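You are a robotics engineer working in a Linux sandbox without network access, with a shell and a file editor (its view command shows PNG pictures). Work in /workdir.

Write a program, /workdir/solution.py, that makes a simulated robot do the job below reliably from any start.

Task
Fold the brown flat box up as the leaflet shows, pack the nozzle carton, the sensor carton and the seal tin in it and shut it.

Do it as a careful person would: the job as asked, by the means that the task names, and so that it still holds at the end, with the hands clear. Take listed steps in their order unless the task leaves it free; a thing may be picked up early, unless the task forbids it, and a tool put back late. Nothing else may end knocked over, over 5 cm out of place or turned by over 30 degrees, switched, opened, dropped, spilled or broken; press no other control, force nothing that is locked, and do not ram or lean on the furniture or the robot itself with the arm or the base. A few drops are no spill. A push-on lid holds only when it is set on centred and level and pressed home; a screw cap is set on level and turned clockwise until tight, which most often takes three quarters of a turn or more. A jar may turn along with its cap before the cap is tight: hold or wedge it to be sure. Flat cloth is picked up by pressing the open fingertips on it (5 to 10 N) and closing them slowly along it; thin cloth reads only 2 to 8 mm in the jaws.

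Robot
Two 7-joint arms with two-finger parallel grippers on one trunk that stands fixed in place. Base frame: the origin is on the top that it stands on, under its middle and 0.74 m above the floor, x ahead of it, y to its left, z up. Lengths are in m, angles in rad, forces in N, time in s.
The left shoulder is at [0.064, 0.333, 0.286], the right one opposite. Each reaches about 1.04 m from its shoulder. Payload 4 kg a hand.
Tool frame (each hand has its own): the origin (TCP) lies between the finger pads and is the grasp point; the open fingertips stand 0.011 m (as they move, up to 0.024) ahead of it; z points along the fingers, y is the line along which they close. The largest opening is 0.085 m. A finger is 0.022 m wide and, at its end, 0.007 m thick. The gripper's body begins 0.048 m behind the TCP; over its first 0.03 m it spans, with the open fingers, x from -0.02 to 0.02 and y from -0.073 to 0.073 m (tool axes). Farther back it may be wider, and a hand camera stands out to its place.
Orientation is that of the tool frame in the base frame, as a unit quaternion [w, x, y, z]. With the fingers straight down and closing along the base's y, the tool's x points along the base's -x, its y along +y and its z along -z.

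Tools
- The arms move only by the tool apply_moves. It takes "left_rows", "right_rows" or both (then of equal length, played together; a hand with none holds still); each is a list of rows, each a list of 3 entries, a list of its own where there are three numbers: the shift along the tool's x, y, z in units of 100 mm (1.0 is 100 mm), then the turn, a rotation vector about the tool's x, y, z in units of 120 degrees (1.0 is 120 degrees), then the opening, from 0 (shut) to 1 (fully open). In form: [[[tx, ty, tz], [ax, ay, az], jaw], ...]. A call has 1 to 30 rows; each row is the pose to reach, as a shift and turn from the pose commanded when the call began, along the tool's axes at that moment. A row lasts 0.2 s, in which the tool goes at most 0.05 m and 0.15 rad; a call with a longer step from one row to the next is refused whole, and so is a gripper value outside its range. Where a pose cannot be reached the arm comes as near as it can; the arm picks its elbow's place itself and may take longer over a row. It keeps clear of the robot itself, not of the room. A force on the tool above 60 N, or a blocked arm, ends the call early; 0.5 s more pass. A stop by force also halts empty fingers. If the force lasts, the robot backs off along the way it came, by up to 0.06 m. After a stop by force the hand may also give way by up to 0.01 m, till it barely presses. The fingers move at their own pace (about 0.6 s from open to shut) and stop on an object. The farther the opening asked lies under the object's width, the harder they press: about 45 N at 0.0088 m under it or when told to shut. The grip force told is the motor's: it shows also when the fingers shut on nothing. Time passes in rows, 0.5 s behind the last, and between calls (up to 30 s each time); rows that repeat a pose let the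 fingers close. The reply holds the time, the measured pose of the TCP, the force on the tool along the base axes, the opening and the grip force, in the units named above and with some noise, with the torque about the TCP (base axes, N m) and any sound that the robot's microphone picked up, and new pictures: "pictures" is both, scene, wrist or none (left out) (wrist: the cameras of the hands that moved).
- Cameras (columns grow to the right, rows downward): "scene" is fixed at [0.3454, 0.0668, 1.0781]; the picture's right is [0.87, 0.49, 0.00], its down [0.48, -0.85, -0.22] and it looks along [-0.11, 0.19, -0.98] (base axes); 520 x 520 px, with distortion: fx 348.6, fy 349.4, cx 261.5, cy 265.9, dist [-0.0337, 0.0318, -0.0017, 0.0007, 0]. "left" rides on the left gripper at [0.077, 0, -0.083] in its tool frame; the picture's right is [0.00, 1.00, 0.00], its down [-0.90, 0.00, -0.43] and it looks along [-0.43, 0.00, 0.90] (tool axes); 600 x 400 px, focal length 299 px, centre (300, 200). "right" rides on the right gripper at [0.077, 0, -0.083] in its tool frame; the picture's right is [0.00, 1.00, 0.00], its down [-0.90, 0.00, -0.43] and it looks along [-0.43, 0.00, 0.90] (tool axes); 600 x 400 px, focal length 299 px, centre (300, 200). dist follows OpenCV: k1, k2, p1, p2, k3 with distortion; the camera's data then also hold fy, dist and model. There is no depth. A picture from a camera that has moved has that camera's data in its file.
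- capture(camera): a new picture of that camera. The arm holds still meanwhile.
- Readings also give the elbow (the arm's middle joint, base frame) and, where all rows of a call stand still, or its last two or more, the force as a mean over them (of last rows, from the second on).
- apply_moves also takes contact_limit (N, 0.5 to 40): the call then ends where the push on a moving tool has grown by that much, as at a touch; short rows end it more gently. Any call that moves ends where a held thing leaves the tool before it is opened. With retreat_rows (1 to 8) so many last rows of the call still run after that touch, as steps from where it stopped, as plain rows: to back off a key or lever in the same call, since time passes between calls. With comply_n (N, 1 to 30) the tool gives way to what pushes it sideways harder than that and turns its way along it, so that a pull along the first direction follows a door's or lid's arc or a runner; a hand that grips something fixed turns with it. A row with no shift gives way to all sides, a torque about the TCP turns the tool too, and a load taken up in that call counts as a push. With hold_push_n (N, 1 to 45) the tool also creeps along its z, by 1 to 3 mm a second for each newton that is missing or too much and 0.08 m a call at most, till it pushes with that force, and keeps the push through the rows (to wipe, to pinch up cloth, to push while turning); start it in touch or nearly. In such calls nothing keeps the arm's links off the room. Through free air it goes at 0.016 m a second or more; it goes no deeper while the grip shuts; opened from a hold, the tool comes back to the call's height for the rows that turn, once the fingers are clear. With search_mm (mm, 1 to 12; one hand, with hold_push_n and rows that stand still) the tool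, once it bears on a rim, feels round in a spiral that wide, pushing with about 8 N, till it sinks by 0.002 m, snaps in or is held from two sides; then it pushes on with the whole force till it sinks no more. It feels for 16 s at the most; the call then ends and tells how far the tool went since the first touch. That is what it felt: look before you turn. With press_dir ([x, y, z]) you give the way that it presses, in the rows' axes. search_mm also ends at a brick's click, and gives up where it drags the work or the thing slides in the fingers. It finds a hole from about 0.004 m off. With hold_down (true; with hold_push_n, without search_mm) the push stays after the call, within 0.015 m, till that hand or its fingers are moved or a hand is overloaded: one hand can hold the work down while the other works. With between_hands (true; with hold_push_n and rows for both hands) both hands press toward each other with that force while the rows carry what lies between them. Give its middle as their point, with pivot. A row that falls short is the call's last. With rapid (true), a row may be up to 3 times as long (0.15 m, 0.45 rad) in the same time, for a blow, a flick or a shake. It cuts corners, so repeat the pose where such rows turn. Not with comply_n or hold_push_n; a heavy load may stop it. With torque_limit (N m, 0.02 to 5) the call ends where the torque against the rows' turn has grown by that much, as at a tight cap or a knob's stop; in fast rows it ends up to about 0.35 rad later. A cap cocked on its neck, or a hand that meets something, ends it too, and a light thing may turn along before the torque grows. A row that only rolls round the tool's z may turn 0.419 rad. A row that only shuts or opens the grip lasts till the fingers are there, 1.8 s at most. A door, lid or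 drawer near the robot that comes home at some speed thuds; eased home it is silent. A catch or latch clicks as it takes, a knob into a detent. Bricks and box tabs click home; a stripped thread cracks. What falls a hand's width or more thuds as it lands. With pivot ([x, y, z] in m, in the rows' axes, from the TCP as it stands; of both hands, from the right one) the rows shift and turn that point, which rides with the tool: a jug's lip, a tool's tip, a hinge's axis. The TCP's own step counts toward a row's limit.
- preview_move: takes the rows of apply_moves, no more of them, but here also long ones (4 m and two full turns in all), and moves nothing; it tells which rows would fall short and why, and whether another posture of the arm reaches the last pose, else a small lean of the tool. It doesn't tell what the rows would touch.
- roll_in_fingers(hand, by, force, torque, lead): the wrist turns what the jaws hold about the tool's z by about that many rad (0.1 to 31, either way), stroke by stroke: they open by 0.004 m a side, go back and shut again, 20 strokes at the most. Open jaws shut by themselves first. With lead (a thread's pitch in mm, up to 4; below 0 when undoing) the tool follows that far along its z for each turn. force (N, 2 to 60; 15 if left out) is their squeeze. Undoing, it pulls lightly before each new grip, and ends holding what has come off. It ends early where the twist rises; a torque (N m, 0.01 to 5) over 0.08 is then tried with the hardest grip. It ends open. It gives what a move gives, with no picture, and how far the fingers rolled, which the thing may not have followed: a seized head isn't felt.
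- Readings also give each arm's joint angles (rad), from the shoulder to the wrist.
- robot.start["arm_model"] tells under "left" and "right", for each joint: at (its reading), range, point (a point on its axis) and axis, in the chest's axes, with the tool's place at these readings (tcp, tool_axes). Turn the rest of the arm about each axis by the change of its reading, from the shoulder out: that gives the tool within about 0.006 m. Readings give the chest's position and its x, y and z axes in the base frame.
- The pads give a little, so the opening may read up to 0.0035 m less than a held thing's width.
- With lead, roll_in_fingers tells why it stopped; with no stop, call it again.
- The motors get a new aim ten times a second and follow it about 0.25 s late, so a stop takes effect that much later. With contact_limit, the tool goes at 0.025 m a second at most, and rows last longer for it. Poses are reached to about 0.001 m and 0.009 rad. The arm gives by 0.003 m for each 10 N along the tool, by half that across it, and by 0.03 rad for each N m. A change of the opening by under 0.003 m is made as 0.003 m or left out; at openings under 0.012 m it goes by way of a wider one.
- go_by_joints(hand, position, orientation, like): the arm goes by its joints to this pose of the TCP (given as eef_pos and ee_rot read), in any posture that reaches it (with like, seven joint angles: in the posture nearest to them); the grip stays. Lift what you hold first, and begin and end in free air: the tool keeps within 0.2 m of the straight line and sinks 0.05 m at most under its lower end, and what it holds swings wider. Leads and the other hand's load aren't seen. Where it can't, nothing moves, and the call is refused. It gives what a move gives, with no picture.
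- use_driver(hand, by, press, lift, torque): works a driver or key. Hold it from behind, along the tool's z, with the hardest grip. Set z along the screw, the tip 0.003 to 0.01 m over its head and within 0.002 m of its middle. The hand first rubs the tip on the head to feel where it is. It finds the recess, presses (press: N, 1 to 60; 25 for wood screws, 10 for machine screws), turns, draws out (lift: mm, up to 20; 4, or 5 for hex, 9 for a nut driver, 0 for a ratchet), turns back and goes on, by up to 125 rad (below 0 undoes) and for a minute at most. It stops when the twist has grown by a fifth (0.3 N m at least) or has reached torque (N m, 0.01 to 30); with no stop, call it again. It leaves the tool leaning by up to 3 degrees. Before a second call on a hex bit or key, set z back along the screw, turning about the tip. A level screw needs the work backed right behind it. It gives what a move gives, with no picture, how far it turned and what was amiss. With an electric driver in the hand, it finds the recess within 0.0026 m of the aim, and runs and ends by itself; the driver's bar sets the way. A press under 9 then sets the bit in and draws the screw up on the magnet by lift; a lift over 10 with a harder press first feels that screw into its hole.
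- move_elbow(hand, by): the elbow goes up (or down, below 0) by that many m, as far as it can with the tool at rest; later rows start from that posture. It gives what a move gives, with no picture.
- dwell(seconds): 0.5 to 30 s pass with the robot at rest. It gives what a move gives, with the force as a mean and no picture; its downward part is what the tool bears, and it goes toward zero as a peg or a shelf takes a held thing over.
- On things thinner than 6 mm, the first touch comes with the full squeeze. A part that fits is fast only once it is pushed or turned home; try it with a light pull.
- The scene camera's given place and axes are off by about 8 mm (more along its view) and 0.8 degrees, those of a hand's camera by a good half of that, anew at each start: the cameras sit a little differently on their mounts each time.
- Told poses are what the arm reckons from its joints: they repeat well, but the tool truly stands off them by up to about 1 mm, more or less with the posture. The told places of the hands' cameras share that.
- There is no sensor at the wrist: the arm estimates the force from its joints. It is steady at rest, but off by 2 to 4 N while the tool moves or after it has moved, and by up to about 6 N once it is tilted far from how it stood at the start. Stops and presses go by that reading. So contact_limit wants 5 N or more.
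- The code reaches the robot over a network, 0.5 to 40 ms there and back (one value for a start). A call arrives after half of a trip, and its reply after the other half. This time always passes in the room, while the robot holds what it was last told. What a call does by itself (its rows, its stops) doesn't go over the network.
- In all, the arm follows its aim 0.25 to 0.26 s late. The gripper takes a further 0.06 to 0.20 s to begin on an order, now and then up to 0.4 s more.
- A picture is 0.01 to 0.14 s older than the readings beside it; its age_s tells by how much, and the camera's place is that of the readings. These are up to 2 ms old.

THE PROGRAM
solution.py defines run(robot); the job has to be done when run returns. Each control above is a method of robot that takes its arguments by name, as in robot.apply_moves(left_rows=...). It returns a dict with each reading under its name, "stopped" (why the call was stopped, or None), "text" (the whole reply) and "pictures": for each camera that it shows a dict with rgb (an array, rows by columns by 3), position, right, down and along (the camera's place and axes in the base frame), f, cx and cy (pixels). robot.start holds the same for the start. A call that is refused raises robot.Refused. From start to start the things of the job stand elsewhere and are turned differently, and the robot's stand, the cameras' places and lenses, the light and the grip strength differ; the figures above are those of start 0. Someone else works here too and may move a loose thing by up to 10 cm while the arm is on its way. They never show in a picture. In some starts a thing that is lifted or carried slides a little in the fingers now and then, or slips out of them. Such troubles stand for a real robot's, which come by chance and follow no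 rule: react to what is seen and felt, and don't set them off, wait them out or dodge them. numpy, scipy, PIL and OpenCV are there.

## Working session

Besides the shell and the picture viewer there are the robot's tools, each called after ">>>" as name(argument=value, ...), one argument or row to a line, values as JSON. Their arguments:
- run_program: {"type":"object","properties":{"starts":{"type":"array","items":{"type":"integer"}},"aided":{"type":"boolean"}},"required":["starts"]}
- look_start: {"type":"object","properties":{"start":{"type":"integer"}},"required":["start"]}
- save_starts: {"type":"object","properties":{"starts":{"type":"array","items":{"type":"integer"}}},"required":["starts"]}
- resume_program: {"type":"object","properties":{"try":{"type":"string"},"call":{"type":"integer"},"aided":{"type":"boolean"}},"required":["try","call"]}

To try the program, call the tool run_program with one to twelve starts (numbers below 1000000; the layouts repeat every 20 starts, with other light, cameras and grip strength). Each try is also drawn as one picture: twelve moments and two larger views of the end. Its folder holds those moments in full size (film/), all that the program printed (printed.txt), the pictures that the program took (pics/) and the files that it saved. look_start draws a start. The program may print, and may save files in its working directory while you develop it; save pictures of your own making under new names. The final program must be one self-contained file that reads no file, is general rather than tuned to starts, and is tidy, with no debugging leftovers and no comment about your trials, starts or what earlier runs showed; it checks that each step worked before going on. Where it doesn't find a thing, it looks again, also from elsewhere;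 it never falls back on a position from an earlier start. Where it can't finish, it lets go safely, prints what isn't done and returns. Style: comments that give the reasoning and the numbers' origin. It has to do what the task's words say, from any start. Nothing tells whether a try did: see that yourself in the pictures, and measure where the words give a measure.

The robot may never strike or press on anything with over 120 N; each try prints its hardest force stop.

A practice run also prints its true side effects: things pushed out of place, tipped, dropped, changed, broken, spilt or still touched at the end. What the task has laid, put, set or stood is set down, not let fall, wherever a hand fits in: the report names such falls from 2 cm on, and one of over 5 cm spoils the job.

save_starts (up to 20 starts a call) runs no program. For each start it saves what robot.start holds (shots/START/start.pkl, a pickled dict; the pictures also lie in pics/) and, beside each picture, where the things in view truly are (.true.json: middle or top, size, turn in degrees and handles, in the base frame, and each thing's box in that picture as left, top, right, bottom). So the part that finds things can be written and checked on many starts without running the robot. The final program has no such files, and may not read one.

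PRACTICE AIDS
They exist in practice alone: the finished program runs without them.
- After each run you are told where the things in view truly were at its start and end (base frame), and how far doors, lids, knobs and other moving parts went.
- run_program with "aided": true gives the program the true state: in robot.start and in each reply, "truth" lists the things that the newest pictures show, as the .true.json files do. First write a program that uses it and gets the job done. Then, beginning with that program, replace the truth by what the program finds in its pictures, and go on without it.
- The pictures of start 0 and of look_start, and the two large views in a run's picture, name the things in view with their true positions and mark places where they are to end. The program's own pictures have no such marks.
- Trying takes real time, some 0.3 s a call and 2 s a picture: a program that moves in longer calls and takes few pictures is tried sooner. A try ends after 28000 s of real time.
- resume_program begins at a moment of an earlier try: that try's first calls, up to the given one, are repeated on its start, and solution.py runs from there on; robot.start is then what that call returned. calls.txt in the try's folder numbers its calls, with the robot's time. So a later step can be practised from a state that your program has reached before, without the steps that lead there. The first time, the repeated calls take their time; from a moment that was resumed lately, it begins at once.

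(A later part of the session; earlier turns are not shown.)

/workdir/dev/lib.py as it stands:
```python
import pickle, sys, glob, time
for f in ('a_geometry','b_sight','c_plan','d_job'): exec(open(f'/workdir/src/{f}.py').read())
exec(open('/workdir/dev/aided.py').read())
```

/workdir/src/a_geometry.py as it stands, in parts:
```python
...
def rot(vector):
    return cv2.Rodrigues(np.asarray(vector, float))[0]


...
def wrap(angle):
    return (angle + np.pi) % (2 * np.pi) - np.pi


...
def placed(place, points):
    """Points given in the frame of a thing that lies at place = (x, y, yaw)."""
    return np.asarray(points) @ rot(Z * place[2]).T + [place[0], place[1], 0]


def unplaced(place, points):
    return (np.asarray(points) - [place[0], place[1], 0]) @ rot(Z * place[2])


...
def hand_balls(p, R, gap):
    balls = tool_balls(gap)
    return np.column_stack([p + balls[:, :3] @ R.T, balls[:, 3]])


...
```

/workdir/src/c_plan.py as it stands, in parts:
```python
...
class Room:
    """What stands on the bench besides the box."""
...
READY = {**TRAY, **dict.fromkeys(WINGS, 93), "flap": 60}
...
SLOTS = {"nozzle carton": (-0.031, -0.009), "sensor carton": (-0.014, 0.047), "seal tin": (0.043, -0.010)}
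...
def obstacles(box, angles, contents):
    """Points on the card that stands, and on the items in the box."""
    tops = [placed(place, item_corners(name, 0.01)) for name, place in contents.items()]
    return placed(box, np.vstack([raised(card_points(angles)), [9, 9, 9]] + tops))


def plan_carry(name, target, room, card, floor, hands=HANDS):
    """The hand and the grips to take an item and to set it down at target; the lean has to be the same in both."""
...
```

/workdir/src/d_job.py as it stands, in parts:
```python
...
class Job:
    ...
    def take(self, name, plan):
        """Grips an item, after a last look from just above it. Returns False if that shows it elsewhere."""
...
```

```bash
cd /workdir; ls runs | tail -15; ls runs/077_start48; cat runs/077_start48/printed.txt | tail -60; cat dev/resume.py; cat dev/aided.py
```

```text
074_start37
075_start37
076_start26
077_start40
077_start41
077_start42
077_start43
077_start45
077_start48
077_start50
077_start51
077_start52
077_start53
077_start55
077_start56
calls.txt
film
film.png
pics
printed.txt
records.pkl
solution.py
trace.pkl
survey t=86 [178. -39. 150.] ['nozzle carton', 'sensor carton', 'seal tin']
#99 side-(r16) s-=83 fe-=-44 be-=-44 
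#116 slide[230 -150 180] s-=90 
#147 side+(l14) s+=84 fe+=-43 be+=-43 
#169 fear+(l16) fe+=93 
#190 fear-(l10) fe-=96 
#206 slide[230 25 173] s+=90 
#234 bear-(r18) s-=86 be-=94 
#260 bear+(r9) be+=96 
#283 front(l6) 
#300 slide[290 150 124] s-=90 
#328 front(l9) front=23 
#362 inner(l19) front=90 top=76 inner=103 fe-=90 
#372 seat top=81 inner=98 heard: click, click
#386 slide[305 175 152] 
#416 wing-(r16) w-=95 
#444 wing+(l6) w+=94 
#481 flap(l6) CONFIRM[-3 3] moved[10 1 -2]
#495 slide[200 150 187] 
Looking again: stopped in row 8 (left hand): the held thing left the tool.
#513 NOZZ(l-7) flap=66 
 #526 found nozz at[-30 -37 30] tilt46 true tilt49 err[-1 0 4]
#535 DRAW 
 #543 found nozz at[-29 -40 12] tilt0 true tilt0 err[-1 0 -1]
#556 DRAW moved[-2 -7 0]
 #564 found nozz at[-27 -36 11] tilt0 true tilt0 err[ 0 0 -1]
#577 DRAW moved[-2 -9 0]
 #585 found nozz at[-27 -34 12] tilt0 true tilt0 err[-1 0 -1]
Looking again: a finger came down on the nozzle carton.
#602 NOZZ(l-1) top=93 SEEN top=80 moved[-2 7 0]
 #616 found nozz at[-27 -35 12] tilt0 true tilt0 err[-2 0 -1]
Looking again: a finger came down on the nozzle carton.
#638 NOZZ(l-1) inner=86 SEEN top=80 inner=99 moved[0 8 0]
 #651 found nozz at[-27 -34 11] tilt0 true tilt0 err[-2 0 -1]
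Looking again: a finger came down on the nozzle carton.
#665 NOZZ(l-1) SEEN top=80 inner=99 moved[0 8 1]
 #679 found nozz at[-26 -34 11] tilt0 true tilt0 err[-2 0 -1]
Looking again: a finger came down on the nozzle carton.
#694 NOZZ(l-1) SEEN top=80 inner=99 moved[-1 6 0]
 #707 found nozz at[-26 -34 12] tilt0 true tilt0 err[-2 0 -1]
Looking again: a finger came down on the nozzle carton.
#719 NOZZ(r-1) SEEN top=80 inner=99 moved[1 8 0]
 #728 found nozz at[-27 -33 12] tilt0 true tilt0 err[-1 0 -1]
GAVE UP 6 tries at the nozzle carton failed [['nozzle carton'], ['sensor carton'], ['seal tin'], ['back'], ['lid']]
def resumed(robot, run, call):
    timed = Timed.__new__(Timed); robot_start = robot.dwell(seconds=0.5)
    timed.__dict__.update(r=robot, start=robot_start, Refused=robot.Refused, t=robot_start['time'], n=call + 1, loud=False, heard='', trace=[])
    job = Aided(timed)
    R = pickle.load(open('/workdir/runs/%s/records.pkl' % run, 'rb'))
    for r in R:
        job.cameras[r['hand']].mount, job.cameras[r['hand']].blue = r['mount'], r['blue']
    r = [r for r in R if r['n'] > call][0]
    job.room.leaflet, job.room.bench, job.room.items, job.packed = r['leaflet'], r['bench'], r['items'], r['packed']
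    job.place, job.angles, job.true = r['place'], dict(r['angles']), dict(r['angles']); job.seated = r.get('seated', False)
    return job
def show(job, a, names):
    T = job.robot.trace; h = 'left'
    for i, t in enumerate(T):
        if t['n'] < a or not t['truth'] or t['k'] != 'apply_moves': continue
        h = 'left' if 'left_rows' in t['kw'] else 'right'
        m = np.array(t[h + '_eef_pos']); pl = t['place']; w, x, y, z = t[h + '_ee_rot']; R = Rotation.from_quat([x, y, z, w]).as_matrix()
        c = T[i + 1]['cmd'][0][h] if i + 1 < len(T) else m; Rb = rot(-Z * pl[2]); p, ang = t['truth'][:2]
        s = '%d tip%s give%s g%.0f ' % (t['n'], (unplaced(pl, m + R[:, 2] * tip(min(t[h + '_finger_gap'], .085))) * 1000).round().astype(int), (Rb @ (m - c) * 1000).round().astype(int), t[h + '_finger_gap'] * 1000)
        s += ' '.join('%.0f' % ang[n] if n in ang else '?' for n in names)
        if p is not None:
            d = np.array([*(unplaced(pl, [p[0], p[1], 0])[:2] * 1000), np.degrees(wrap(p[2] - pl[2]))])
            if np.abs(d).max() > 1.5: s += ' box%s' % d.round().astype(int)
        log(re.sub(r'\s+', ' ', s).replace('[ ', '['))
def steps(robot, run, call, count, prepare=None):
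    job = resumed(robot, run, call)
    try:
        if prepare: prepare(job)
        for _ in range(count):
            try:
                job.find_lost()
                if job.due(): job.step(job.due())
            except Snag as snag:
                log('SNAG', snag); job.let_go(); job.look()
    finally:
        job.save()
    log('left', job.due())


import time
T0 = time.time()
def log(*a): print(*a, flush=True)
np.set_printoptions(precision=4, suppress=True, linewidth=200)
NAMES = {'right side': 'side+', 'left side': 'side-', 'right front ear': 'front ear+', 'left front ear': 'front ear-', 'right back ear': 'back ear+', 'left back ear': 'back ear-',
         'front wall': 'front', 'wall top': 'top', 'inner wall': 'inner', 'back wall': 'back', 'lid': 'lid', 'right lid wing': 'wing+', 'left lid wing': 'wing-', 'lid flap': 'flap'}
def read_truth(rep, loud=False):
    place, angles, items, leaflet = None, {}, {}, None
    T = {t['name'].replace('brown flat box', 'box').replace('box ', ''): t for t in rep.get('truth') or []}
    for n, t in T.items():
        if n in NAMES: angles[NAMES[n]] = t['now']
        if n in ITEMS: items[n] = np.array([*t['centre'][:2], rad(t['yaw'])])
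        if n == 'leaflet':
            a = rad(t['yaw'] + 90); leaflet = np.array([*(np.array(t['centre'][:2]) - 0.0965 * heading(a)[:2]), a])
    if 'box' in T:
        t = T['box']; A = [np.zeros(2)]; B = [np.array(t['centre'][:2])]
        fr = panel_frames(angles)
        for n, k in NAMES.items():
            if n in T and (PANELS[k].parent == 'base' or PANELS[k].parent in angles and k in ('lid', 'top') or (k in ('flap', 'wing+', 'wing-') and 'lid' in angles and 'back' in angles)):
                R, s = fr[k]; A.append((R @ PANELS[k].crease + s)[:2]); B.append(np.array(T[n]['pivot'][:2]))
        A, B = np.array(A), np.array(B); yaw = rad(t['yaw'])
        if len(A) > 2:
            a, b = A - A.mean(0), B - B.mean(0)
            yaw += np.clip(wrap(np.arctan2((a[:, 0] * b[:, 1] - a[:, 1] * b[:, 0]).sum(), (a * b).sum()) - yaw), -rad(0.5), rad(0.5))
        c = B.mean(0) - (rot(Z * yaw)[:2, :2] @ A.mean(0))
        place = np.array([*c, yaw])
        if t.get('tilt'): angles['base'] = t['tilt']
        else: angles['base'] = 0
    return place, angles, items, leaflet
def fmt(angles): return ' '.join('%s=%.0f' % (k.replace(' ', '_'), v) for k, v in sorted(angles.items()) if abs(v) > 1.5)

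def view_pose(eye, target, camera_side):
    along = unit(np.asarray(target, float) - eye)
    down = -np.asarray(camera_side, float); down = unit(down - along * (down @ along))
    a = rad(13); Ct = np.column_stack([[0, 1, 0], [-np.cos(a), 0, -np.sin(a)], [-np.sin(a), 0, np.cos(a)]])
    R = np.column_stack([np.cross(down, along), down, along]) @ Ct.T
    return np.asarray(eye) - R @ np.array([0.077, 0, -0.083]), R

class Timed:
    def __init__(s, r): s.r = r; s.start = r.start; s.Refused = r.Refused; s.t = r.start['time']; s.n = 0; s.loud = False; s.heard = ''; s.trace = []
    def __getattr__(s, k):
        f = getattr(s.r, k)
        def g(**kw):
            if k == 'apply_moves' and s.job.arms.ROWS < 30: kw['pictures'] = s.job.PICS
            t = time.time(); rep = f(**kw); s.n += 1
            s.trace.append(dict(n=s.n, k=k, tag=s.job.tag, place=s.job.place, kw=kw, cmd=({h: s.job.arms.p[h].copy() for h in HANDS}, {h: s.job.arms.R[h].copy() for h in HANDS}),
                                truth=read_truth(rep, False) if rep.get('pictures') else None, **{a: b for a, b in rep.items() if a not in ('pictures', 'truth')}))
            rows = kw.get('left_rows') or kw.get('right_rows') or []
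            h = 'left' if 'left_rows' in kw else 'right'
            if s.loud and 'time' in rep:
                log('      #%d' % s.n, k, h if rows else '', len(rows), 'sim %.1f real %.1f' % (rep['time'] - s.t, time.time() - t), rep.get(h + '_eef_pos') if rows else '', rep.get(h + '_contact_force') if rows else '', rep.get(h + '_finger_gap') if rows else '')
            for line in rep['text'].split('\n'):
                if 'heard' in line: s.heard += ' ' + line[line.index('heard'):][:40]
                elif k != 'move_elbow' and ('out of reach' in line or 'stopped' in line) and 'left the tool' not in line and not ('contact_limit' in kw and 'passed its' not in line): log('   !! #%d' % s.n, line[:130].replace('out of reach, approached as far as the arm can', ''))
            s.last = rep
            s.t = rep.get('time', s.t)
            return rep
        return g


import pickle
def short(angles): return ' '.join('%s=%.0f' % (k.replace('front ', 'f').replace('back ', 'b').replace('ear', 'e').replace('side', 's').replace('wing', 'w'), v) for k, v in angles.items())
class Aided(Job):
    PICS = 'both'
    def __init__(self, robot):
        super().__init__(robot); robot.job = self; self.wrap_follow(); self.records = []; self.true = dict(self.angles); self.tag = ''
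    TRACE = (); STEP = 4
    def wrap_follow(self):
        follow = self.arms.follow
        def traced(hand, ways, R, **options):
            if R is not None and len(ways) > 3 and any(t in self.tag for t in self.TRACE): self.arms.ROWS = self.STEP
            try: return follow(hand, ways, R, **options)
            finally: self.arms.ROWS = 30
        self.arms.follow = traced
    def view(self, hand):
        view = super().view(hand); rep = self.robot.last
        view.truth = read_truth(rep)
        pic = dict(rep['pictures'][hand]); pic['rgb'] = cv2.imencode('.png', pic['rgb'])[1]
        view.record = dict(n=self.robot.n, hand=hand, pic=pic, truth=view.truth, balls=self.arms.balls(OTHER[hand]), tag=self.tag, gap=self.arms.gap[hand],
                           mount=self.cameras[hand].mount.copy(), blue=self.cameras[hand].blue.copy(), leaflet=self.room.leaflet, bench=self.room.bench,
                           place=None if self.place is None else self.place.copy(), angles=dict(self.angles), items=dict(self.room.items), packed=dict(self.packed), seated=self.seated)
        self.records.append(view.record)
        return view
    def survey(self):
        super().survey()
        log('survey t=%.0f' % self.arms.reading['time'], (self.place * [1000, 1000, 57.3]).round(), list(self.room.items))
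    def box_views(self, after):
        self.views = super().box_views(after); return self.views
    def sight(self, name, views, near=None):
        p = super().sight(name, views, near)
        for v in views:
            if name in v.truth[2]:
                if p is None:
                    if len(views) != 2: self.doing += ' MISSED-' + name[:4]
                    break
                d = p - v.truth[2][name]; d[2] = 0 if name == 'seal tin' else wrap(2 * d[2]) / 2
                if np.hypot(*d[:2]) > (0.005 if len(views) == 1 else 0.014): self.doing += ' OFF-%s%s/%d' % (name[:4], (d * [1000, 1000, 57.3]).round().astype(int), len(views))
                break
        return p
    def look(self):
        self.tag = 'look'; before = dict(self.true); guess = self.place; first = len(self.records)
        super().look()
        place = None; seen = {}
        for v in self.views:
            v.record['moving'] = [self.busy] if self.busy else []; seen.update(v.truth[1])
            if v.truth[0] is not None: place = v.truth[0]
        self.true.update(seen); note = ''
        if len(self.records) - first > 2: note += ' views%d' % (len(self.records) - first)
        if place is not None:
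            d = self.place - place; d[2] = wrap(d[2])
            if np.hypot(*d[:2]) > 0.003 or abs(d[2]) > 0.015: note += ' PLACE%s' % (d * [1000, 1000, 57.3]).round().astype(int)
        shut = self.angles['back'] + self.angles['lid'] > 160
        wrong = {k: self.angles[k] for k, v in seen.items() if abs(self.angles[k] - v) > (7 if v > 30 else 15) and not (self.angles['front'] > 80 and 'front ear' in k) and not (shut and k not in ('back', 'lid'))}
        if wrong: note += ' SEEN ' + short(wrong)
        d = (self.place - guess) * [1000, 1000, 57.3]
        if np.abs(d).max() > 6: note += ' moved%s' % d.round().astype(int)
        log(re.sub(r'\s+', ' ', ' '.join(['#%d' % self.robot.n, self.doing.replace('front ', 'f').replace('back ', 'b'), short({k: v for k, v in self.true.items() if abs(v - before[k]) > 3.5}), note + self.robot.heard])).replace('[ ', '[')); self.tag = self.doing = self.robot.heard = ''
    doing = ''
    def confirm(self, view):
        view.record['tag'] = 'confirm'; place = view.truth[0]; guess = self.place
        super().confirm(view)
        d = (self.place - guess) * [1000, 1000, 57.3]
        if np.abs(d).max() > 4: self.doing += ' shift%s' % d.round().astype(int)
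        if place is not None and apart(place, self.place) > 0.0035: self.doing += ' CONFIRM%s' % ((self.place - place)[:2] * 1000).round().astype(int)
    def set_upright(self, plan):
        self.doing = 'upright'; super().set_upright(plan)
    def fold(self, name, plan):
        self.doing = '%s(%s%.0f)' % (name, plan.hand[0], plan.score * 1000); self.tag = name; super().fold(name, plan)
    def seat(self, plan):
        self.doing = 'seat'; super().seat(plan)
    def slide(self, slides, way):
        self.doing = 'slide%s' % (slides.places[way[-1]] * [1000, 1000, 57.3]).round().astype(int); super().slide(slides, way)
    def carry(self, name, plan):
        self.doing += '%s(%s%.0f)' % (name[:4].upper(), plan.hand[0], plan.score * 1000); self.tag = 'carry'; return super().carry(name, plan)
    def save(self):
        pickle.dump(self.records, open('records.pkl', 'wb')); pickle.dump(self.robot.trace, open('trace.pkl', 'wb'))

def run(robot):
    job = Aided(Timed(robot))
    try:
        job.work(); log('DONE t=%.0f' % job.arms.reading['time'])
    except GiveUp as reason:
        log('GAVE UP', reason, job.due())
    finally:
        job.save()

def _true_item(job, name, views):
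    for v in views:
        for t in v.raw or []:
            if t['name'] == name: return t
def _patch():
    view0, search0, draw0, views0 = Aided.view, Job.search, Job.draw_clear, Job.views_of
    def view(self, hand):
        v = view0(self, hand); v.raw = v.record['raw'] = [t for t in self.robot.last.get('truth') or [] if t['name'] in ITEMS]; return v
    def views_of(self, points, count):
        self.last_views = views0(self, points, count); return self.last_views
    def search(self, name, last):
        self.tag = 'search ' + name
        try: m, A = search0(self, name, last)
        except Snag:
            t = _true_item(self, name, self.last_views); log('  search FAILED', name, t and (t['centre'], t['tilt'])); raise
        t = _true_item(self, name, self.last_views); s = '  #%d found %s at%s tilt%.0f' % (self.robot.n, name[:4], (unplaced(self.place, m) * 1000).round().astype(int), np.degrees(np.arccos(abs(A[2, 2]))))
        if t: s += ' true tilt%.0f err%s' % (t['tilt'], ((m - t['centre']) * 1000).round().astype(int))
        log(re.sub(r'\s+', ' ', s)); return m, A
    def draw_clear(self, name, middle, axes):
        self.doing += 'DRAW'; self.tag = 'draw'; draw0(self, name, middle, axes)
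    Aided.view, Aided.search, Aided.draw_clear, Aided.views_of = view, search, draw_clear, views_of
_patch()
```

View /workdir/runs/077_start48/film.png

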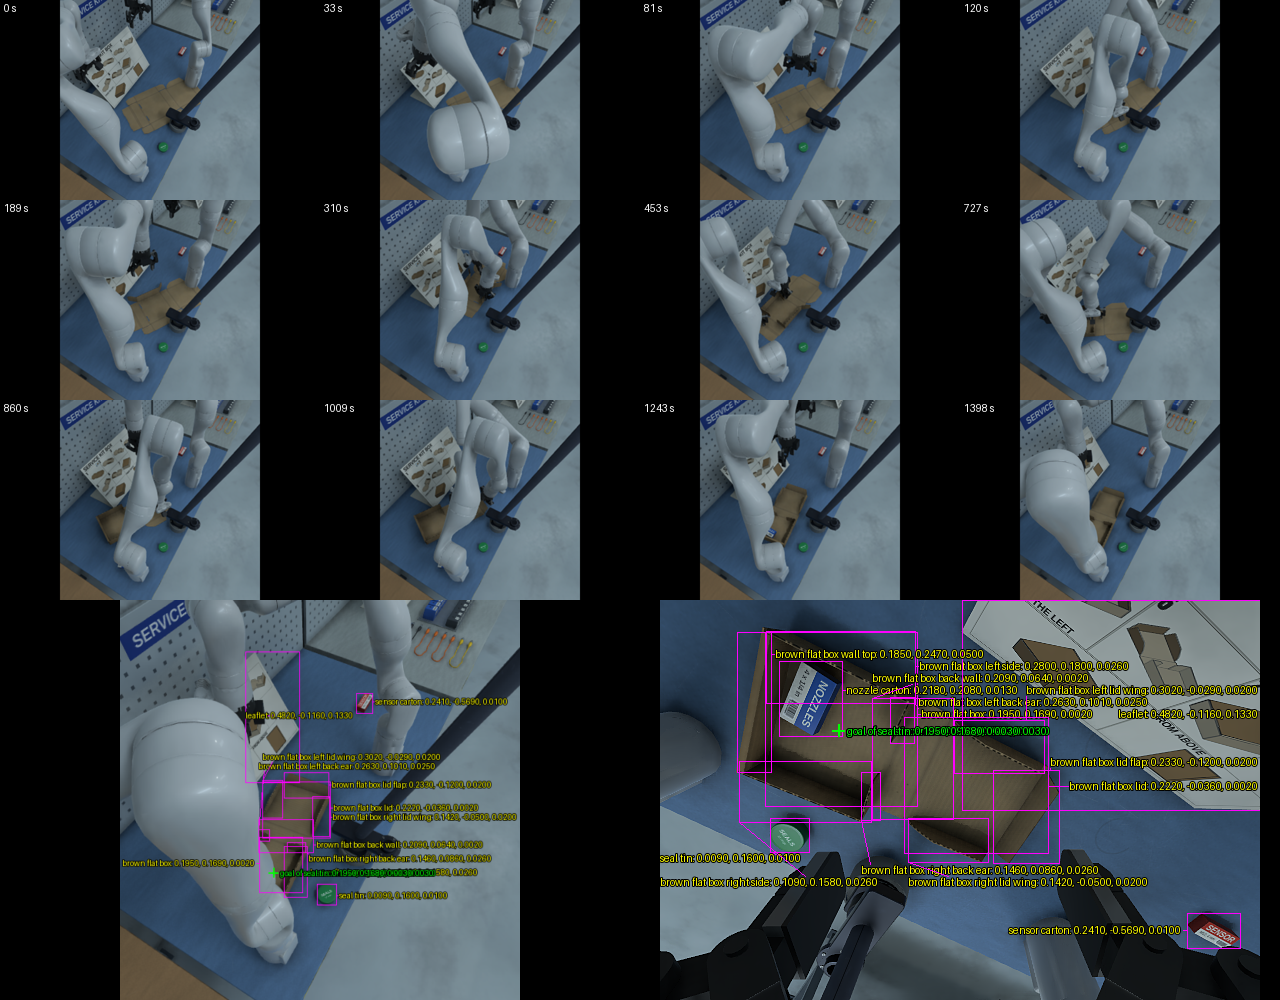

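```bash
cd /workdir; cat runs/077_start51/printed.txt | tail -40; cat runs/077_start45/printed.txt | head -20; cat dev/slips.py; cat dev/drops.py
```

```text
survey t=89 [ 34. 154. 355.] ['nozzle carton', 'sensor carton', 'seal tin']
#83 slide[140 100 355] moved[5 7 2]
#93 slide[140 150 357] 
#131 side+(l5) s+=86 fe+=-44 be+=-44 
#152 slide[80 75 304] s+=90 
#184 side-(r-8) s-=82 fe-=-35 be-=-32 moved[5 -7 2]
#209 bear+(l5) be+=96 
#228 slide[110 125 395] 
#256 fear+(l16) fe+=92 
#271 slide[110 100 416] 
#303 fear-(r7) s-=92 fe-=96 
#321 slide[110 100 395] 
#354 bear-(r-4) be-=96 
#380 front(l5) front=25 
#395 slide[140 50 360] 
#434 inner(r6) front=90 top=74 inner=105 fe-=90 
#447 seat top=82 inner=98 heard: click, click
#483 slide[110 -100 339] 
#516 flap(l16) 
#549 wing+(l13) flap=67 w+=93 
#581 wing-(r7) moved[25 -23 -8]
#598 slide[140 -25 360] 
#627 wing-(r7) w-=95 
GAVE UP no hand can get at the nozzle carton [['nozzle carton'], ['sensor carton'], ['seal tin'], ['back'], ['lid']]
survey t=84 [ 84. 170. 189.] ['nozzle carton', 'sensor carton', 'seal tin']
#96 side-(l0) s-=83 fe-=-43 be-=-43 
#127 slide[215 150 166] s-=90 
   !! #140 stopped in row 2 (left hand): the force on the tool passed its limit at 60 N (the readings are from after the stop); the commanded
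Looking again: stopped in row 2 (left hand): the force on the tool passed its limit at 60 N (the readings are from after the stop).
#153 side+(r12) 
   !! #167 stopped in row 2 (left hand): the force on the tool passed its limit at 60 N (the readings are from after the stop); the commanded
Looking again: stopped in row 2 (left hand): the force on the tool passed its limit at 60 N (the readings are from after the stop).
#180 side+(r11) moved[12 -4 0]
#213 side+(r11) s+=83 fe+=-42 be+=-42 moved[7 -2 0]
#240 bear+(r16) be+=93 
#256 slide[230 225 145] 
#282 bear-(r18) be-=93 
#305 fear+(l7) s+=91 fe+=95 
#334 fear-(l7) fe-=96 
#369 slide[170 -100 180] 
#392 front(l9) front=24 
#432 inner(l6) front=90 top=74 inner=105 fe+=90 fe-=90 
#447 seat top=81 inner=98 heard: click, click
#473 flap(r9) 
exec(open('/workdir/dev/lib.py').read())
for f in sorted(sum((glob.glob('runs/%s_*/trace.pkl' % a) for a in sys.argv[1:]), [])):
    T=pickle.load(open(f,'rb')); grips = 0; out = []
    for i, t in enumerate(T):
        if t['k'] != 'apply_moves' or t['tag'] != 'carry': continue
        h = 'left' if 'left_rows' in t['kw'] else 'right'
        if len(t['kw'][h + '_rows']) == 1 and t[h + '_finger_force'] > 20 and t[h + '_finger_gap'] > 0.03: grips += 1; g = t; 
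        if t['stopped'] and 'left the tool' in t['stopped'] or 'thud' in t['text']:
            p = np.array(t[h + '_eef_pos']); q = np.array(g[h + '_eef_pos'])
            out.append('#%d grip%d w%.0f dt%.1f z%.0f went%.0f box%s%s' % (t['n'], grips, g[h + '_finger_gap'] * 1000, t['time'] - g['time'], p[2] * 1000, apart(p, q) * 1000, (unplaced(t['place'], p)[:2] * 1000).round().astype(int), ' thud' * ('thud' in t['text'])))
    print(f[5:16], 'grips', grips, re.sub(r'\s+', ' ', ' | '.join(out)))
def drop(job, name, x, y, turn):
    """Lets the item fall at (x, y) in the box's frame."""
    arms = job.arms
    if name in job.packed:
        del job.packed[name]; job.room.items[name] = job.slot(name, job.place)
    for _ in range(3):
        plan = job.plan(name, job.place, list(job.room.items))
        if not plan.hand: log('no plan to drop'); return
        if job.take(name, plan): break
    hand = plan.hand; ways, R = job.in_world(plan.put, plan.target); R = rot(Z * rad(turn)) @ R
    p = placed(job.place, [x, y, ways[0][0][2]])
    arms.rise(hand, 0.2, carrying=True); arms.travel(hand, arms.route(hand, (arms.p[hand], arms.R[hand]), (p * [1, 1, 0] + Z * 0.2, R), arms.gap[hand])[1], carrying=True)
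    arms.go(hand, p, carrying=True); arms.grip(hand, OPEN)
    job.room.items[name] = p * [1, 1, 0]; job.lost.add(name)
def drops(job, cases):
    for name, x, y, turn in cases:
        name = [n for n in ITEMS if n.startswith(name)][0]; job.tries.clear(); log('DROP', name[:4], x, y, turn)
        try: drop(job, name, x / 1000, y / 1000, turn)
        except Snag as e: log('snag in drop', e); job.lost.add(name)
        for snags in range(5):
            try:
                job.let_go(); job.busy = None; job.look()
                while name not in job.packed:
                    job.find_lost(); job.step([[name], ['back'], ['lid']])
                break
            except Snag as e: log('SNAG', e)
            except GiveUp as e: log('GIVEUP', e); return
```

```bash
cd /workdir; cat dev/lib.py; cat > dev/p48.py <<'E'
exec(open('/workdir/dev/lib.py').read())
R = pickle.load(open('runs/077_start48/records.pkl','rb'))
r = [r for r in R if r['n'] > 590][0]
room = Room(); room.leaflet, room.bench, room.items = r['leaflet'], r['bench'], r['items']
place = r['place']; name='nozzle carton'
print(r['n'], place, unplaced(place,[*room.items[name][:2],0]), np.degrees(wrap(room.items[name][2]-place[2])), r['truth'][2])
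slot = np.array([*placed(place, [*SLOTS[name], 0])[:2], place[2]])
card = obstacles(place, READY, {})
plan = plan_carry(name, slot, room, card, partial(floor_at, place, READY))
print(plan.score, plan.choice)
T = cKDTree(card)
for p, gap, _ in plan.take.ways:
    b = hand_balls(p, plan.take.R, gap); pts = placed(room.items[name], b[:, :3]); d = T.query(pts)[0] + 0.005 - b[:, 3]
    for i in np.argsort(d)[:3]: print(i, (unplaced(place, pts[i])*1000).round(), (d[i]*1000).round(1))
T=pickle.load(open('runs/077_start48/trace.pkl','rb'))
for t in T:
    if 590<t['n']<600 and t['k']=='apply_moves' and 'left_rows' in t['kw']: print(t['n'], (unplaced(t['place'], t['left_eef_pos'])*1000).round(), t['left_contact_force'], t['left_finger_gap'], t['stopped'] and t['stopped'][:80])
E
python dev/p48.py
```

```text
import pickle, sys, glob, time
for f in ('a_geometry','b_sight','c_plan','d_job'): exec(open(f'/workdir/src/{f}.py').read())
exec(open('/workdir/dev/aided.py').read())
598 [0.1964 0.1335 3.2625] [-0.0256 -0.0357  0.    ] -9.925016494076555 {'nozzle carton': array([0.219 , 0.178 , 3.1241]), 'sensor carton': array([ 0.241 , -0.569 , -1.5184]), 'seal tin': array([ 0.009 ,  0.16  , -2.1468])}
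-0.0009390926936625719 ('nozzle carton', 'left', 8)
8 [-33. -69. 102.] 45.0
9 [-37. -71. 122.] 62.6
13 [-22.  -2. 102.] 76.9
8 [-33. -69.  52.] 1.1
9 [-37. -71.  72.] 13.3
10 [-41. -80.  95.] 30.4
9 [-37. -71.  42.] 0.7
10 [-41. -80.  65.] 0.9
8 [-33. -69.  22.] 5.7
591 [-29. -35.  63.] [0.8, -0.7, 11.3] 0.0662 None
592 [-30. -36.  62.] [0.1, 0.8, 7.4] 0.0636 stopped in row 2 (left hand): the force on the tool changed by as much as was as
593 [-30. -36.  63.] [-1.0, -2.9, 1.0] 0.0759 None
594 [-29. -40. 318.] [-0.3, -1.5, -1.7] 0.0759 None
596 [ 24.  61. 320.] [-0.4, -2.5, -0.4] 0.0847 None
597 [ 43. 100. 320.] [0.6, -0.1, -1.0] 0.0847 None
```

```bash
cd /workdir; cat > /tmp/a.py <<'E'
exec(open('/workdir/dev/lib.py').read())
T=pickle.load(open('runs/077_start48/trace.pkl','rb'))
for t in T:
    if t['tag']=='draw' and t['k']=='apply_moves':
        h = 'left' if 'left_rows' in t['kw'] else 'right'
        if t[h+'_eef_pos'][2] < 0.2:
            w, x, y, z = t[h + '_ee_rot']; R = Rotation.from_quat([x, y, z, w]).as_matrix()
            print(t['n'], h, (unplaced(t['place'], t[h+'_eef_pos']+0.024*R[:,2])*1000).round(), (rot(-Z*t['place'][2])@R[:,2]).round(2), t[h+'_contact_force'], {k:v for k,v in t['kw'].items() if 'rows' not in k}, t['text'][:150].replace('\n',' '))
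E
python /tmp/a.py; sed -n 1,463p src/b_sight.py | grep -n "^def \|^class \|    def "
```

```text
529 right [-27. -31.  62.] [-0. -0. -1.] [0.1, -1.0, 1.7] {} time: 1134.4 left_eef_pos: [0.2978, 0.5284, 0.3198] left_ee_rot: [0.002, 1.0, -0.022, -0.001] left_contact_force: [-0.4, 0.0, -2.8] left_torque: [0.15
530 right [-27. -30.  26.] [-0. -0. -1.] [0.1, -0.2, 0.5] {'contact_limit': 5} time: 1137.1 left_eef_pos: [0.2978, 0.5284, 0.3198] left_ee_rot: [0.002, 1.0, -0.022, -0.001] left_contact_force: [-0.4, 0.0, -2.7] left_torque: [0.15
546 right [-28. -40.  48.] [ 0. -0. -1.] [-0.3, -0.3, 0.9] {} time: 1159.0 left_eef_pos: [0.2977, 0.5284, 0.3198] left_ee_rot: [0.002, 1.0, -0.022, -0.001] left_contact_force: [-0.6, 0.4, -1.7] left_torque: [-0.0
547 right [-29. -40.  23.] [ 0. -0. -1.] [-0.2, -0.3, 2.4] {'contact_limit': 5} time: 1161.4 left_eef_pos: [0.2977, 0.5284, 0.3198] left_ee_rot: [0.002, 1.0, -0.022, -0.001] left_contact_force: [-0.5, 0.4, -1.7] left_torque: [-0.0
548 right [-17.  -8.  23.] [-0.   -0.01 -1.  ] [1.2, 2.2, 6.7] {'hold_push_n': 6, 'press_dir': [-0.0, -0.0, 1.0]} time: 1165.5 left_eef_pos: [0.2977, 0.5284, 0.3198] left_ee_rot: [0.002, 1.0, -0.021, -0.001] left_contact_force: [-0.4, 0.5, -1.8] left_torque: [-0.1
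567 right [-26. -36.  47.] [ 0.  0. -1.] [0.2, 0.7, 1.0] {} time: 1193.0 left_eef_pos: [0.2977, 0.5284, 0.3198] left_ee_rot: [0.002, 1.0, -0.022, -0.001] left_contact_force: [-0.5, 0.2, -0.9] left_torque: [-0.0
568 right [-26. -36.  23.] [ 0.  0. -1.] [0.0, -0.1, 1.7] {'contact_limit': 5} time: 1195.3 left_eef_pos: [0.2977, 0.5284, 0.3198] left_ee_rot: [0.002, 1.0, -0.021, -0.001] left_contact_force: [-0.5, 0.1, -1.0] left_torque: [-0.0
569 right [-16.  -6.  23.] [-0. -0. -1.] [0.3, 2.9, 6.0] {'hold_push_n': 6, 'press_dir': [-0.0, -0.0, 1.0]} time: 1199.5 left_eef_pos: [0.2977, 0.5284, 0.3198] left_ee_rot: [0.002, 1.0, -0.021, -0.001] left_contact_force: [-0.5, 0.2, -1.0] left_torque: [-0.0
9:def sample(image, uv):
16:class Camera:
17:    def __init__(self):
22:def ring(x, y, z, radius):
35:class View:
38:    def __init__(self, picture, camera, gap, room):
52:    def eye(self):
55:    def project(self, points):
59:    def on_level(self, uv, height):
64:    def fill(self, image, points, value):
73:    def hide(self, balls):
77:    def shows(self, uv):
81:    def warm(self):
85:    def green(self):
89:    def bench(self):
93:    def card(self):
97:    def cardness(self):
104:    def slopes(self):
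111:def grid(x_range, y_range, spacing, height=0.0):
116:def learn_blue(camera, views):
124:class BenchPlan:
128:    def __init__(self, views):
148:    def cells(self, points):
151:    def match(self, field, points, weights, yaws):
169:    def blank(self):
178:    def leaflet(self, box):
191:def _panel_map():
202:def panel_at(points):
208:def within_blank(points):
212:def _cut_edges():
227:class Model:
230:    def __init__(self, place, angles):
237:    def mask(self, view, taller_than=0.0):
243:    def overlap(self, view):
248:    def misfit(self, views):
253:    def edge_evidence(self, view):
268:    def likeness(self, views):
272:def silhouette(view, place, angles, reach):
278:    def shift(way):
301:def fit_place(views, place, angles, cameras=(), reaches=(10, 5, 3)):
303:    def misses(values):
317:def measure_fold(views, place, angles, name, doubt):
319:    def worth(fold):
327:def measure_box(views, place, guesses, moving, loose):
351:def item_corners(name, spacing=None):
361:def item_colours(view):
373:def sightings(view, name, room, near=None):
408:def item_field(view, name, box):
419:def likeliest_spot(views, fields, x_range, y_range):
425:def body_corners(name, middle, axes):
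429:def fit_body(views, name, box, near):
433:    def cover(values):
444:    def best(guesses, count=1):
447:    def refined(values, free=range(6)):
```

```bash
cd /workdir; python dev/slips.py 069 070 071 072 073 074 075 077 2>&1 | grep -v "grips [0-9]* $"; sed -n 345,463p src/b_sight.py
```

```text
070_start26 grips 10 #418 grip1 w44 dt3.3 z111 went95 box[ -53 -233] | #451 grip2 w44 dt6.4 z111 went168 box[-47 -94]
070_start28 grips 1 #598 grip1 w44 dt3.2 z111 went91 box[ 45 -83]
077_start43 grips 9 #458 grip3 w34 dt6.8 z112 went189 box[-216 457] | #487 grip4 w34 dt4.0 z111 went76 box[-208 404] | #520 grip5 w34 dt1.6 z110 went0 box[-213 427]
077_start48 grips 1 #504 grip1 w44 dt3.5 z111 went147 box[-40 -25]
077_start55 grips 9 #215 grip1 w44 dt1.6 z107 went0 box[ -2 -291]
    _, place, angles = max(fits, key=lambda fit: fit[0])
    for name in loose:
        angles[name] = measure_fold(views, place, angles, name, 5 if name.startswith("side") and angles[name] > 60 else 100)
    return fit_place(views, place, angles, reaches=(4, 3)), angles


def item_corners(name, spacing=None):
    length, width = ITEMS[name]
    outline = np.array([[1, 1, 0], [-1, 1, 0], [-1, -1, 0], [1, -1, 0]]) * [length, width, 0] / 2
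    if name == "seal tin":
        outline = ring(0, 0, 0, width / 2)
    elif spacing:
        outline = along_outline(outline, spacing)[0]
    return np.vstack([outline, outline + Z * ITEM_HEIGHT])


def item_colours(view):
    """Where each item's own colour shows, and where anything but bench or card does."""
    warm, green, bench = view.warm, view.green, view.bench
    weight = cv2.blur(bench.astype(np.float32), (81, 81))
    bright = (weight > 0.05) & (view.light - cv2.blur(view.light * bench, (81, 81)) / np.maximum(weight, 0.05) > 0.22)
    # Glare can wash the nozzle carton's deep blue out; it is then far brighter than the bench.
    own = {"seal tin": green > 0.25, "sensor carton": (green < -0.1) & (warm > 0.5),
           "nozzle carton": (np.abs(green) < 0.2) & ((warm < -0.22) | (bright & (warm < 0.3)))}
    print_ = cv2.morphologyEx(own["sensor carton"].astype(np.uint8), cv2.MORPH_CLOSE, np.ones((7, 7), np.uint8)) > 0
    return own, print_ | (~view.card & (~bench | bright))


def sightings(view, name, room, near=None):
    """The places at which this view may show the item, each with a score up to 1 for how well its outline fits."""
    own, foreign = item_colours(view)
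    others = np.any([own[other] for other in ITEMS if other not in (name, "nozzle carton")], axis=0)
    field = np.where(foreign & ~others, 1, -1).astype(np.float32) * view.clear
    seeds = cv2.morphologyEx(own[name] * view.clear, cv2.MORPH_CLOSE, np.ones((5, 5), np.uint8))
    _, _, stats, middles = cv2.connectedComponentsWithStats(cv2.morphologyEx(seeds, cv2.MORPH_OPEN, np.ones((3, 3), np.uint8)))
    found = []
    for area, middle in zip(stats[1:, 4], middles[1:]):
        seed = view.on_level(middle, ITEM_HEIGHT / 2)
        if not 1e-4 < area * (np.linalg.norm(seed - view.eye) / view.focal) ** 2 < 8e-3 or room.on_bench(seed) < 0:
            continue
        if near is not None and apart(seed, near) > 0.15:
            continue
        patch = grid((-0.09, 0.0905), (-0.09, 0.0905), 0.001) + seed
        image = sample(field, view.project(patch))
        best = -1, None
        for yaw in rad(range(0, 1 if name == "seal tin" else 180, 3)):
            corners = view.on_level(view.project(placed((*seed[:2], yaw), item_corners(name))), seed[2]) - seed
            body = np.zeros((121, 121), np.uint8)
            cv2.fillConvexPoly(body, cv2.convexHull(np.round(corners[:, 1::-1] * 8000 + 480).astype(np.int32)), 1, shift=3)
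            rim = cv2.dilate(body, np.ones((11, 11), np.uint8)) - body
            score = cv2.matchTemplate(image, (0.6 * body / body.sum() - 0.4 * rim / rim.sum()).astype(np.float32), cv2.TM_CCORR)
            if score.max() > best[0]:
                i, j = np.unravel_index(score.argmax(), score.shape)
                best = float(score.max()), np.array([*patch[i + 60, j + 60, :2], yaw])
        top = view.project(placed(best[1], grid((-0.025, 0.025), (-0.016, 0.016), 0.002, ITEM_HEIGHT)))
        warm = sample(view.warm, top)
        labelled = (np.abs(warm - 0.5) < 0.15).mean() > 0.15 and np.ptp(np.percentile(sample(view.light, top), [5, 90])) > 0.15
        # A patch of glare can pass for the nozzle carton's outline, but has neither its label nor its deep blue underside.
        if sample(others, top).mean() < 0.05 and (name != "nozzle carton" or labelled or np.median(warm) < -0.3):
            found.append(best)
    return found


def item_field(view, name, box):
    """1 where the item's colour shows, and the label that adjoins it; -1 where it can't be, not even behind standing card."""
    own = item_colours(view)[0][name]
    label = (np.abs(view.warm - 0.5) < 0.2) & (np.abs(view.green) < 0.1)
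    solid = cv2.morphologyEx((own | label) * view.clear, cv2.MORPH_CLOSE, np.ones((3, 3), np.uint8))
    numbers = cv2.connectedComponents(cv2.morphologyEx(solid, cv2.MORPH_OPEN, np.ones((4, 4), np.uint8)))[1]
    share = np.bincount(numbers.ravel(), own.ravel()) / np.bincount(numbers.ravel())
    item = (numbers > 0) & (share[numbers] > 0.2)
    return np.select([view.clear == 0, item, box.mask(view, 0.02) > 0], [0, 1, -0.2], -1).astype(np.float32)


def likeliest_spot(views, fields, x_range, y_range):
    """The point over the bench at which the most views show the item."""
    spots = np.vstack([grid(x_range, y_range, 0.006, z).reshape(-1, 3) for z in (0.01, 0.025, 0.04, 0.06)])
    return spots[sum(sample(cv2.blur(field, (15, 15)), view.project(spots)) for view, field in zip(views, fields)).argmax()]


def body_corners(name, middle, axes):
    return middle + (item_corners(name) - Z * ITEM_HEIGHT / 2) @ axes.T


def fit_body(views, name, box, near):
    """The middle and axes of an item that may stand or lean anyhow, from its outlines in several views; or None."""
    fields = [item_field(view, name, box) for view in views]

    def cover(values):
        """The sum of the fields within its outlines, and their area. It can't reach into the bench."""
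        corners = body_corners(name, values[:3], rot(values[3:]))
        total, area = -3e7 * min(corners[:, 2].min(), 0) ** 2, 1
        for view, field in zip(views, fields):
            mask = np.zeros(field.shape, np.uint8)
            view.fill(mask, corners, 1)
            total += cv2.mean(field, mask)[0] * cv2.countNonZero(mask)
            area += cv2.countNonZero(mask & view.clear)
        return total, area

    def best(guesses, count=1):
        return sorted(guesses, key=lambda values: -cover(values)[0])[:count]

    def refined(values, free=range(6)):
        steps = np.diag([0.008] * 3 + [0.3] * 3)[list(free)]
        simplex = np.vstack([np.zeros(len(steps)), np.eye(len(steps))])
        fit = minimize(lambda v: -cover(values + v @ steps)[0], simplex[0], method="Nelder-Mead",
                       options={"initial_simplex": simplex, "xatol": 0.05, "fatol": 10})
        return values + fit.x @ steps

    middle = likeliest_spot(views, fields, near[0] + np.array([-0.15, 0.15]), near[1] + np.array([-0.15, 0.15]))
    lying = [np.array([*middle[:2], (CARD + ITEM_HEIGHT) / 2, 0, 0, yaw]) for yaw in rad(range(0, 180, 15))]
    lying = refined(best(lying)[0], (0, 1, 5))
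    turned = [np.array([*middle - Z * min(body_corners(name, middle, turn.as_matrix())[:, 2].min(), 0), *turn.as_rotvec()])
              for turn in Rotation.random(150, random_state=0)]
    turned = refined(best(map(refined, best(turned, 5) + [lying]))[0])
    # Three more freedoms always fit a little better.
    pose = lying if cover(lying)[0] > 0.92 * cover(turned)[0] else turned
    total, area = cover(pose)
    return (pose[:3], rot(pose[3:])) if total > 0.45 * area else None
```

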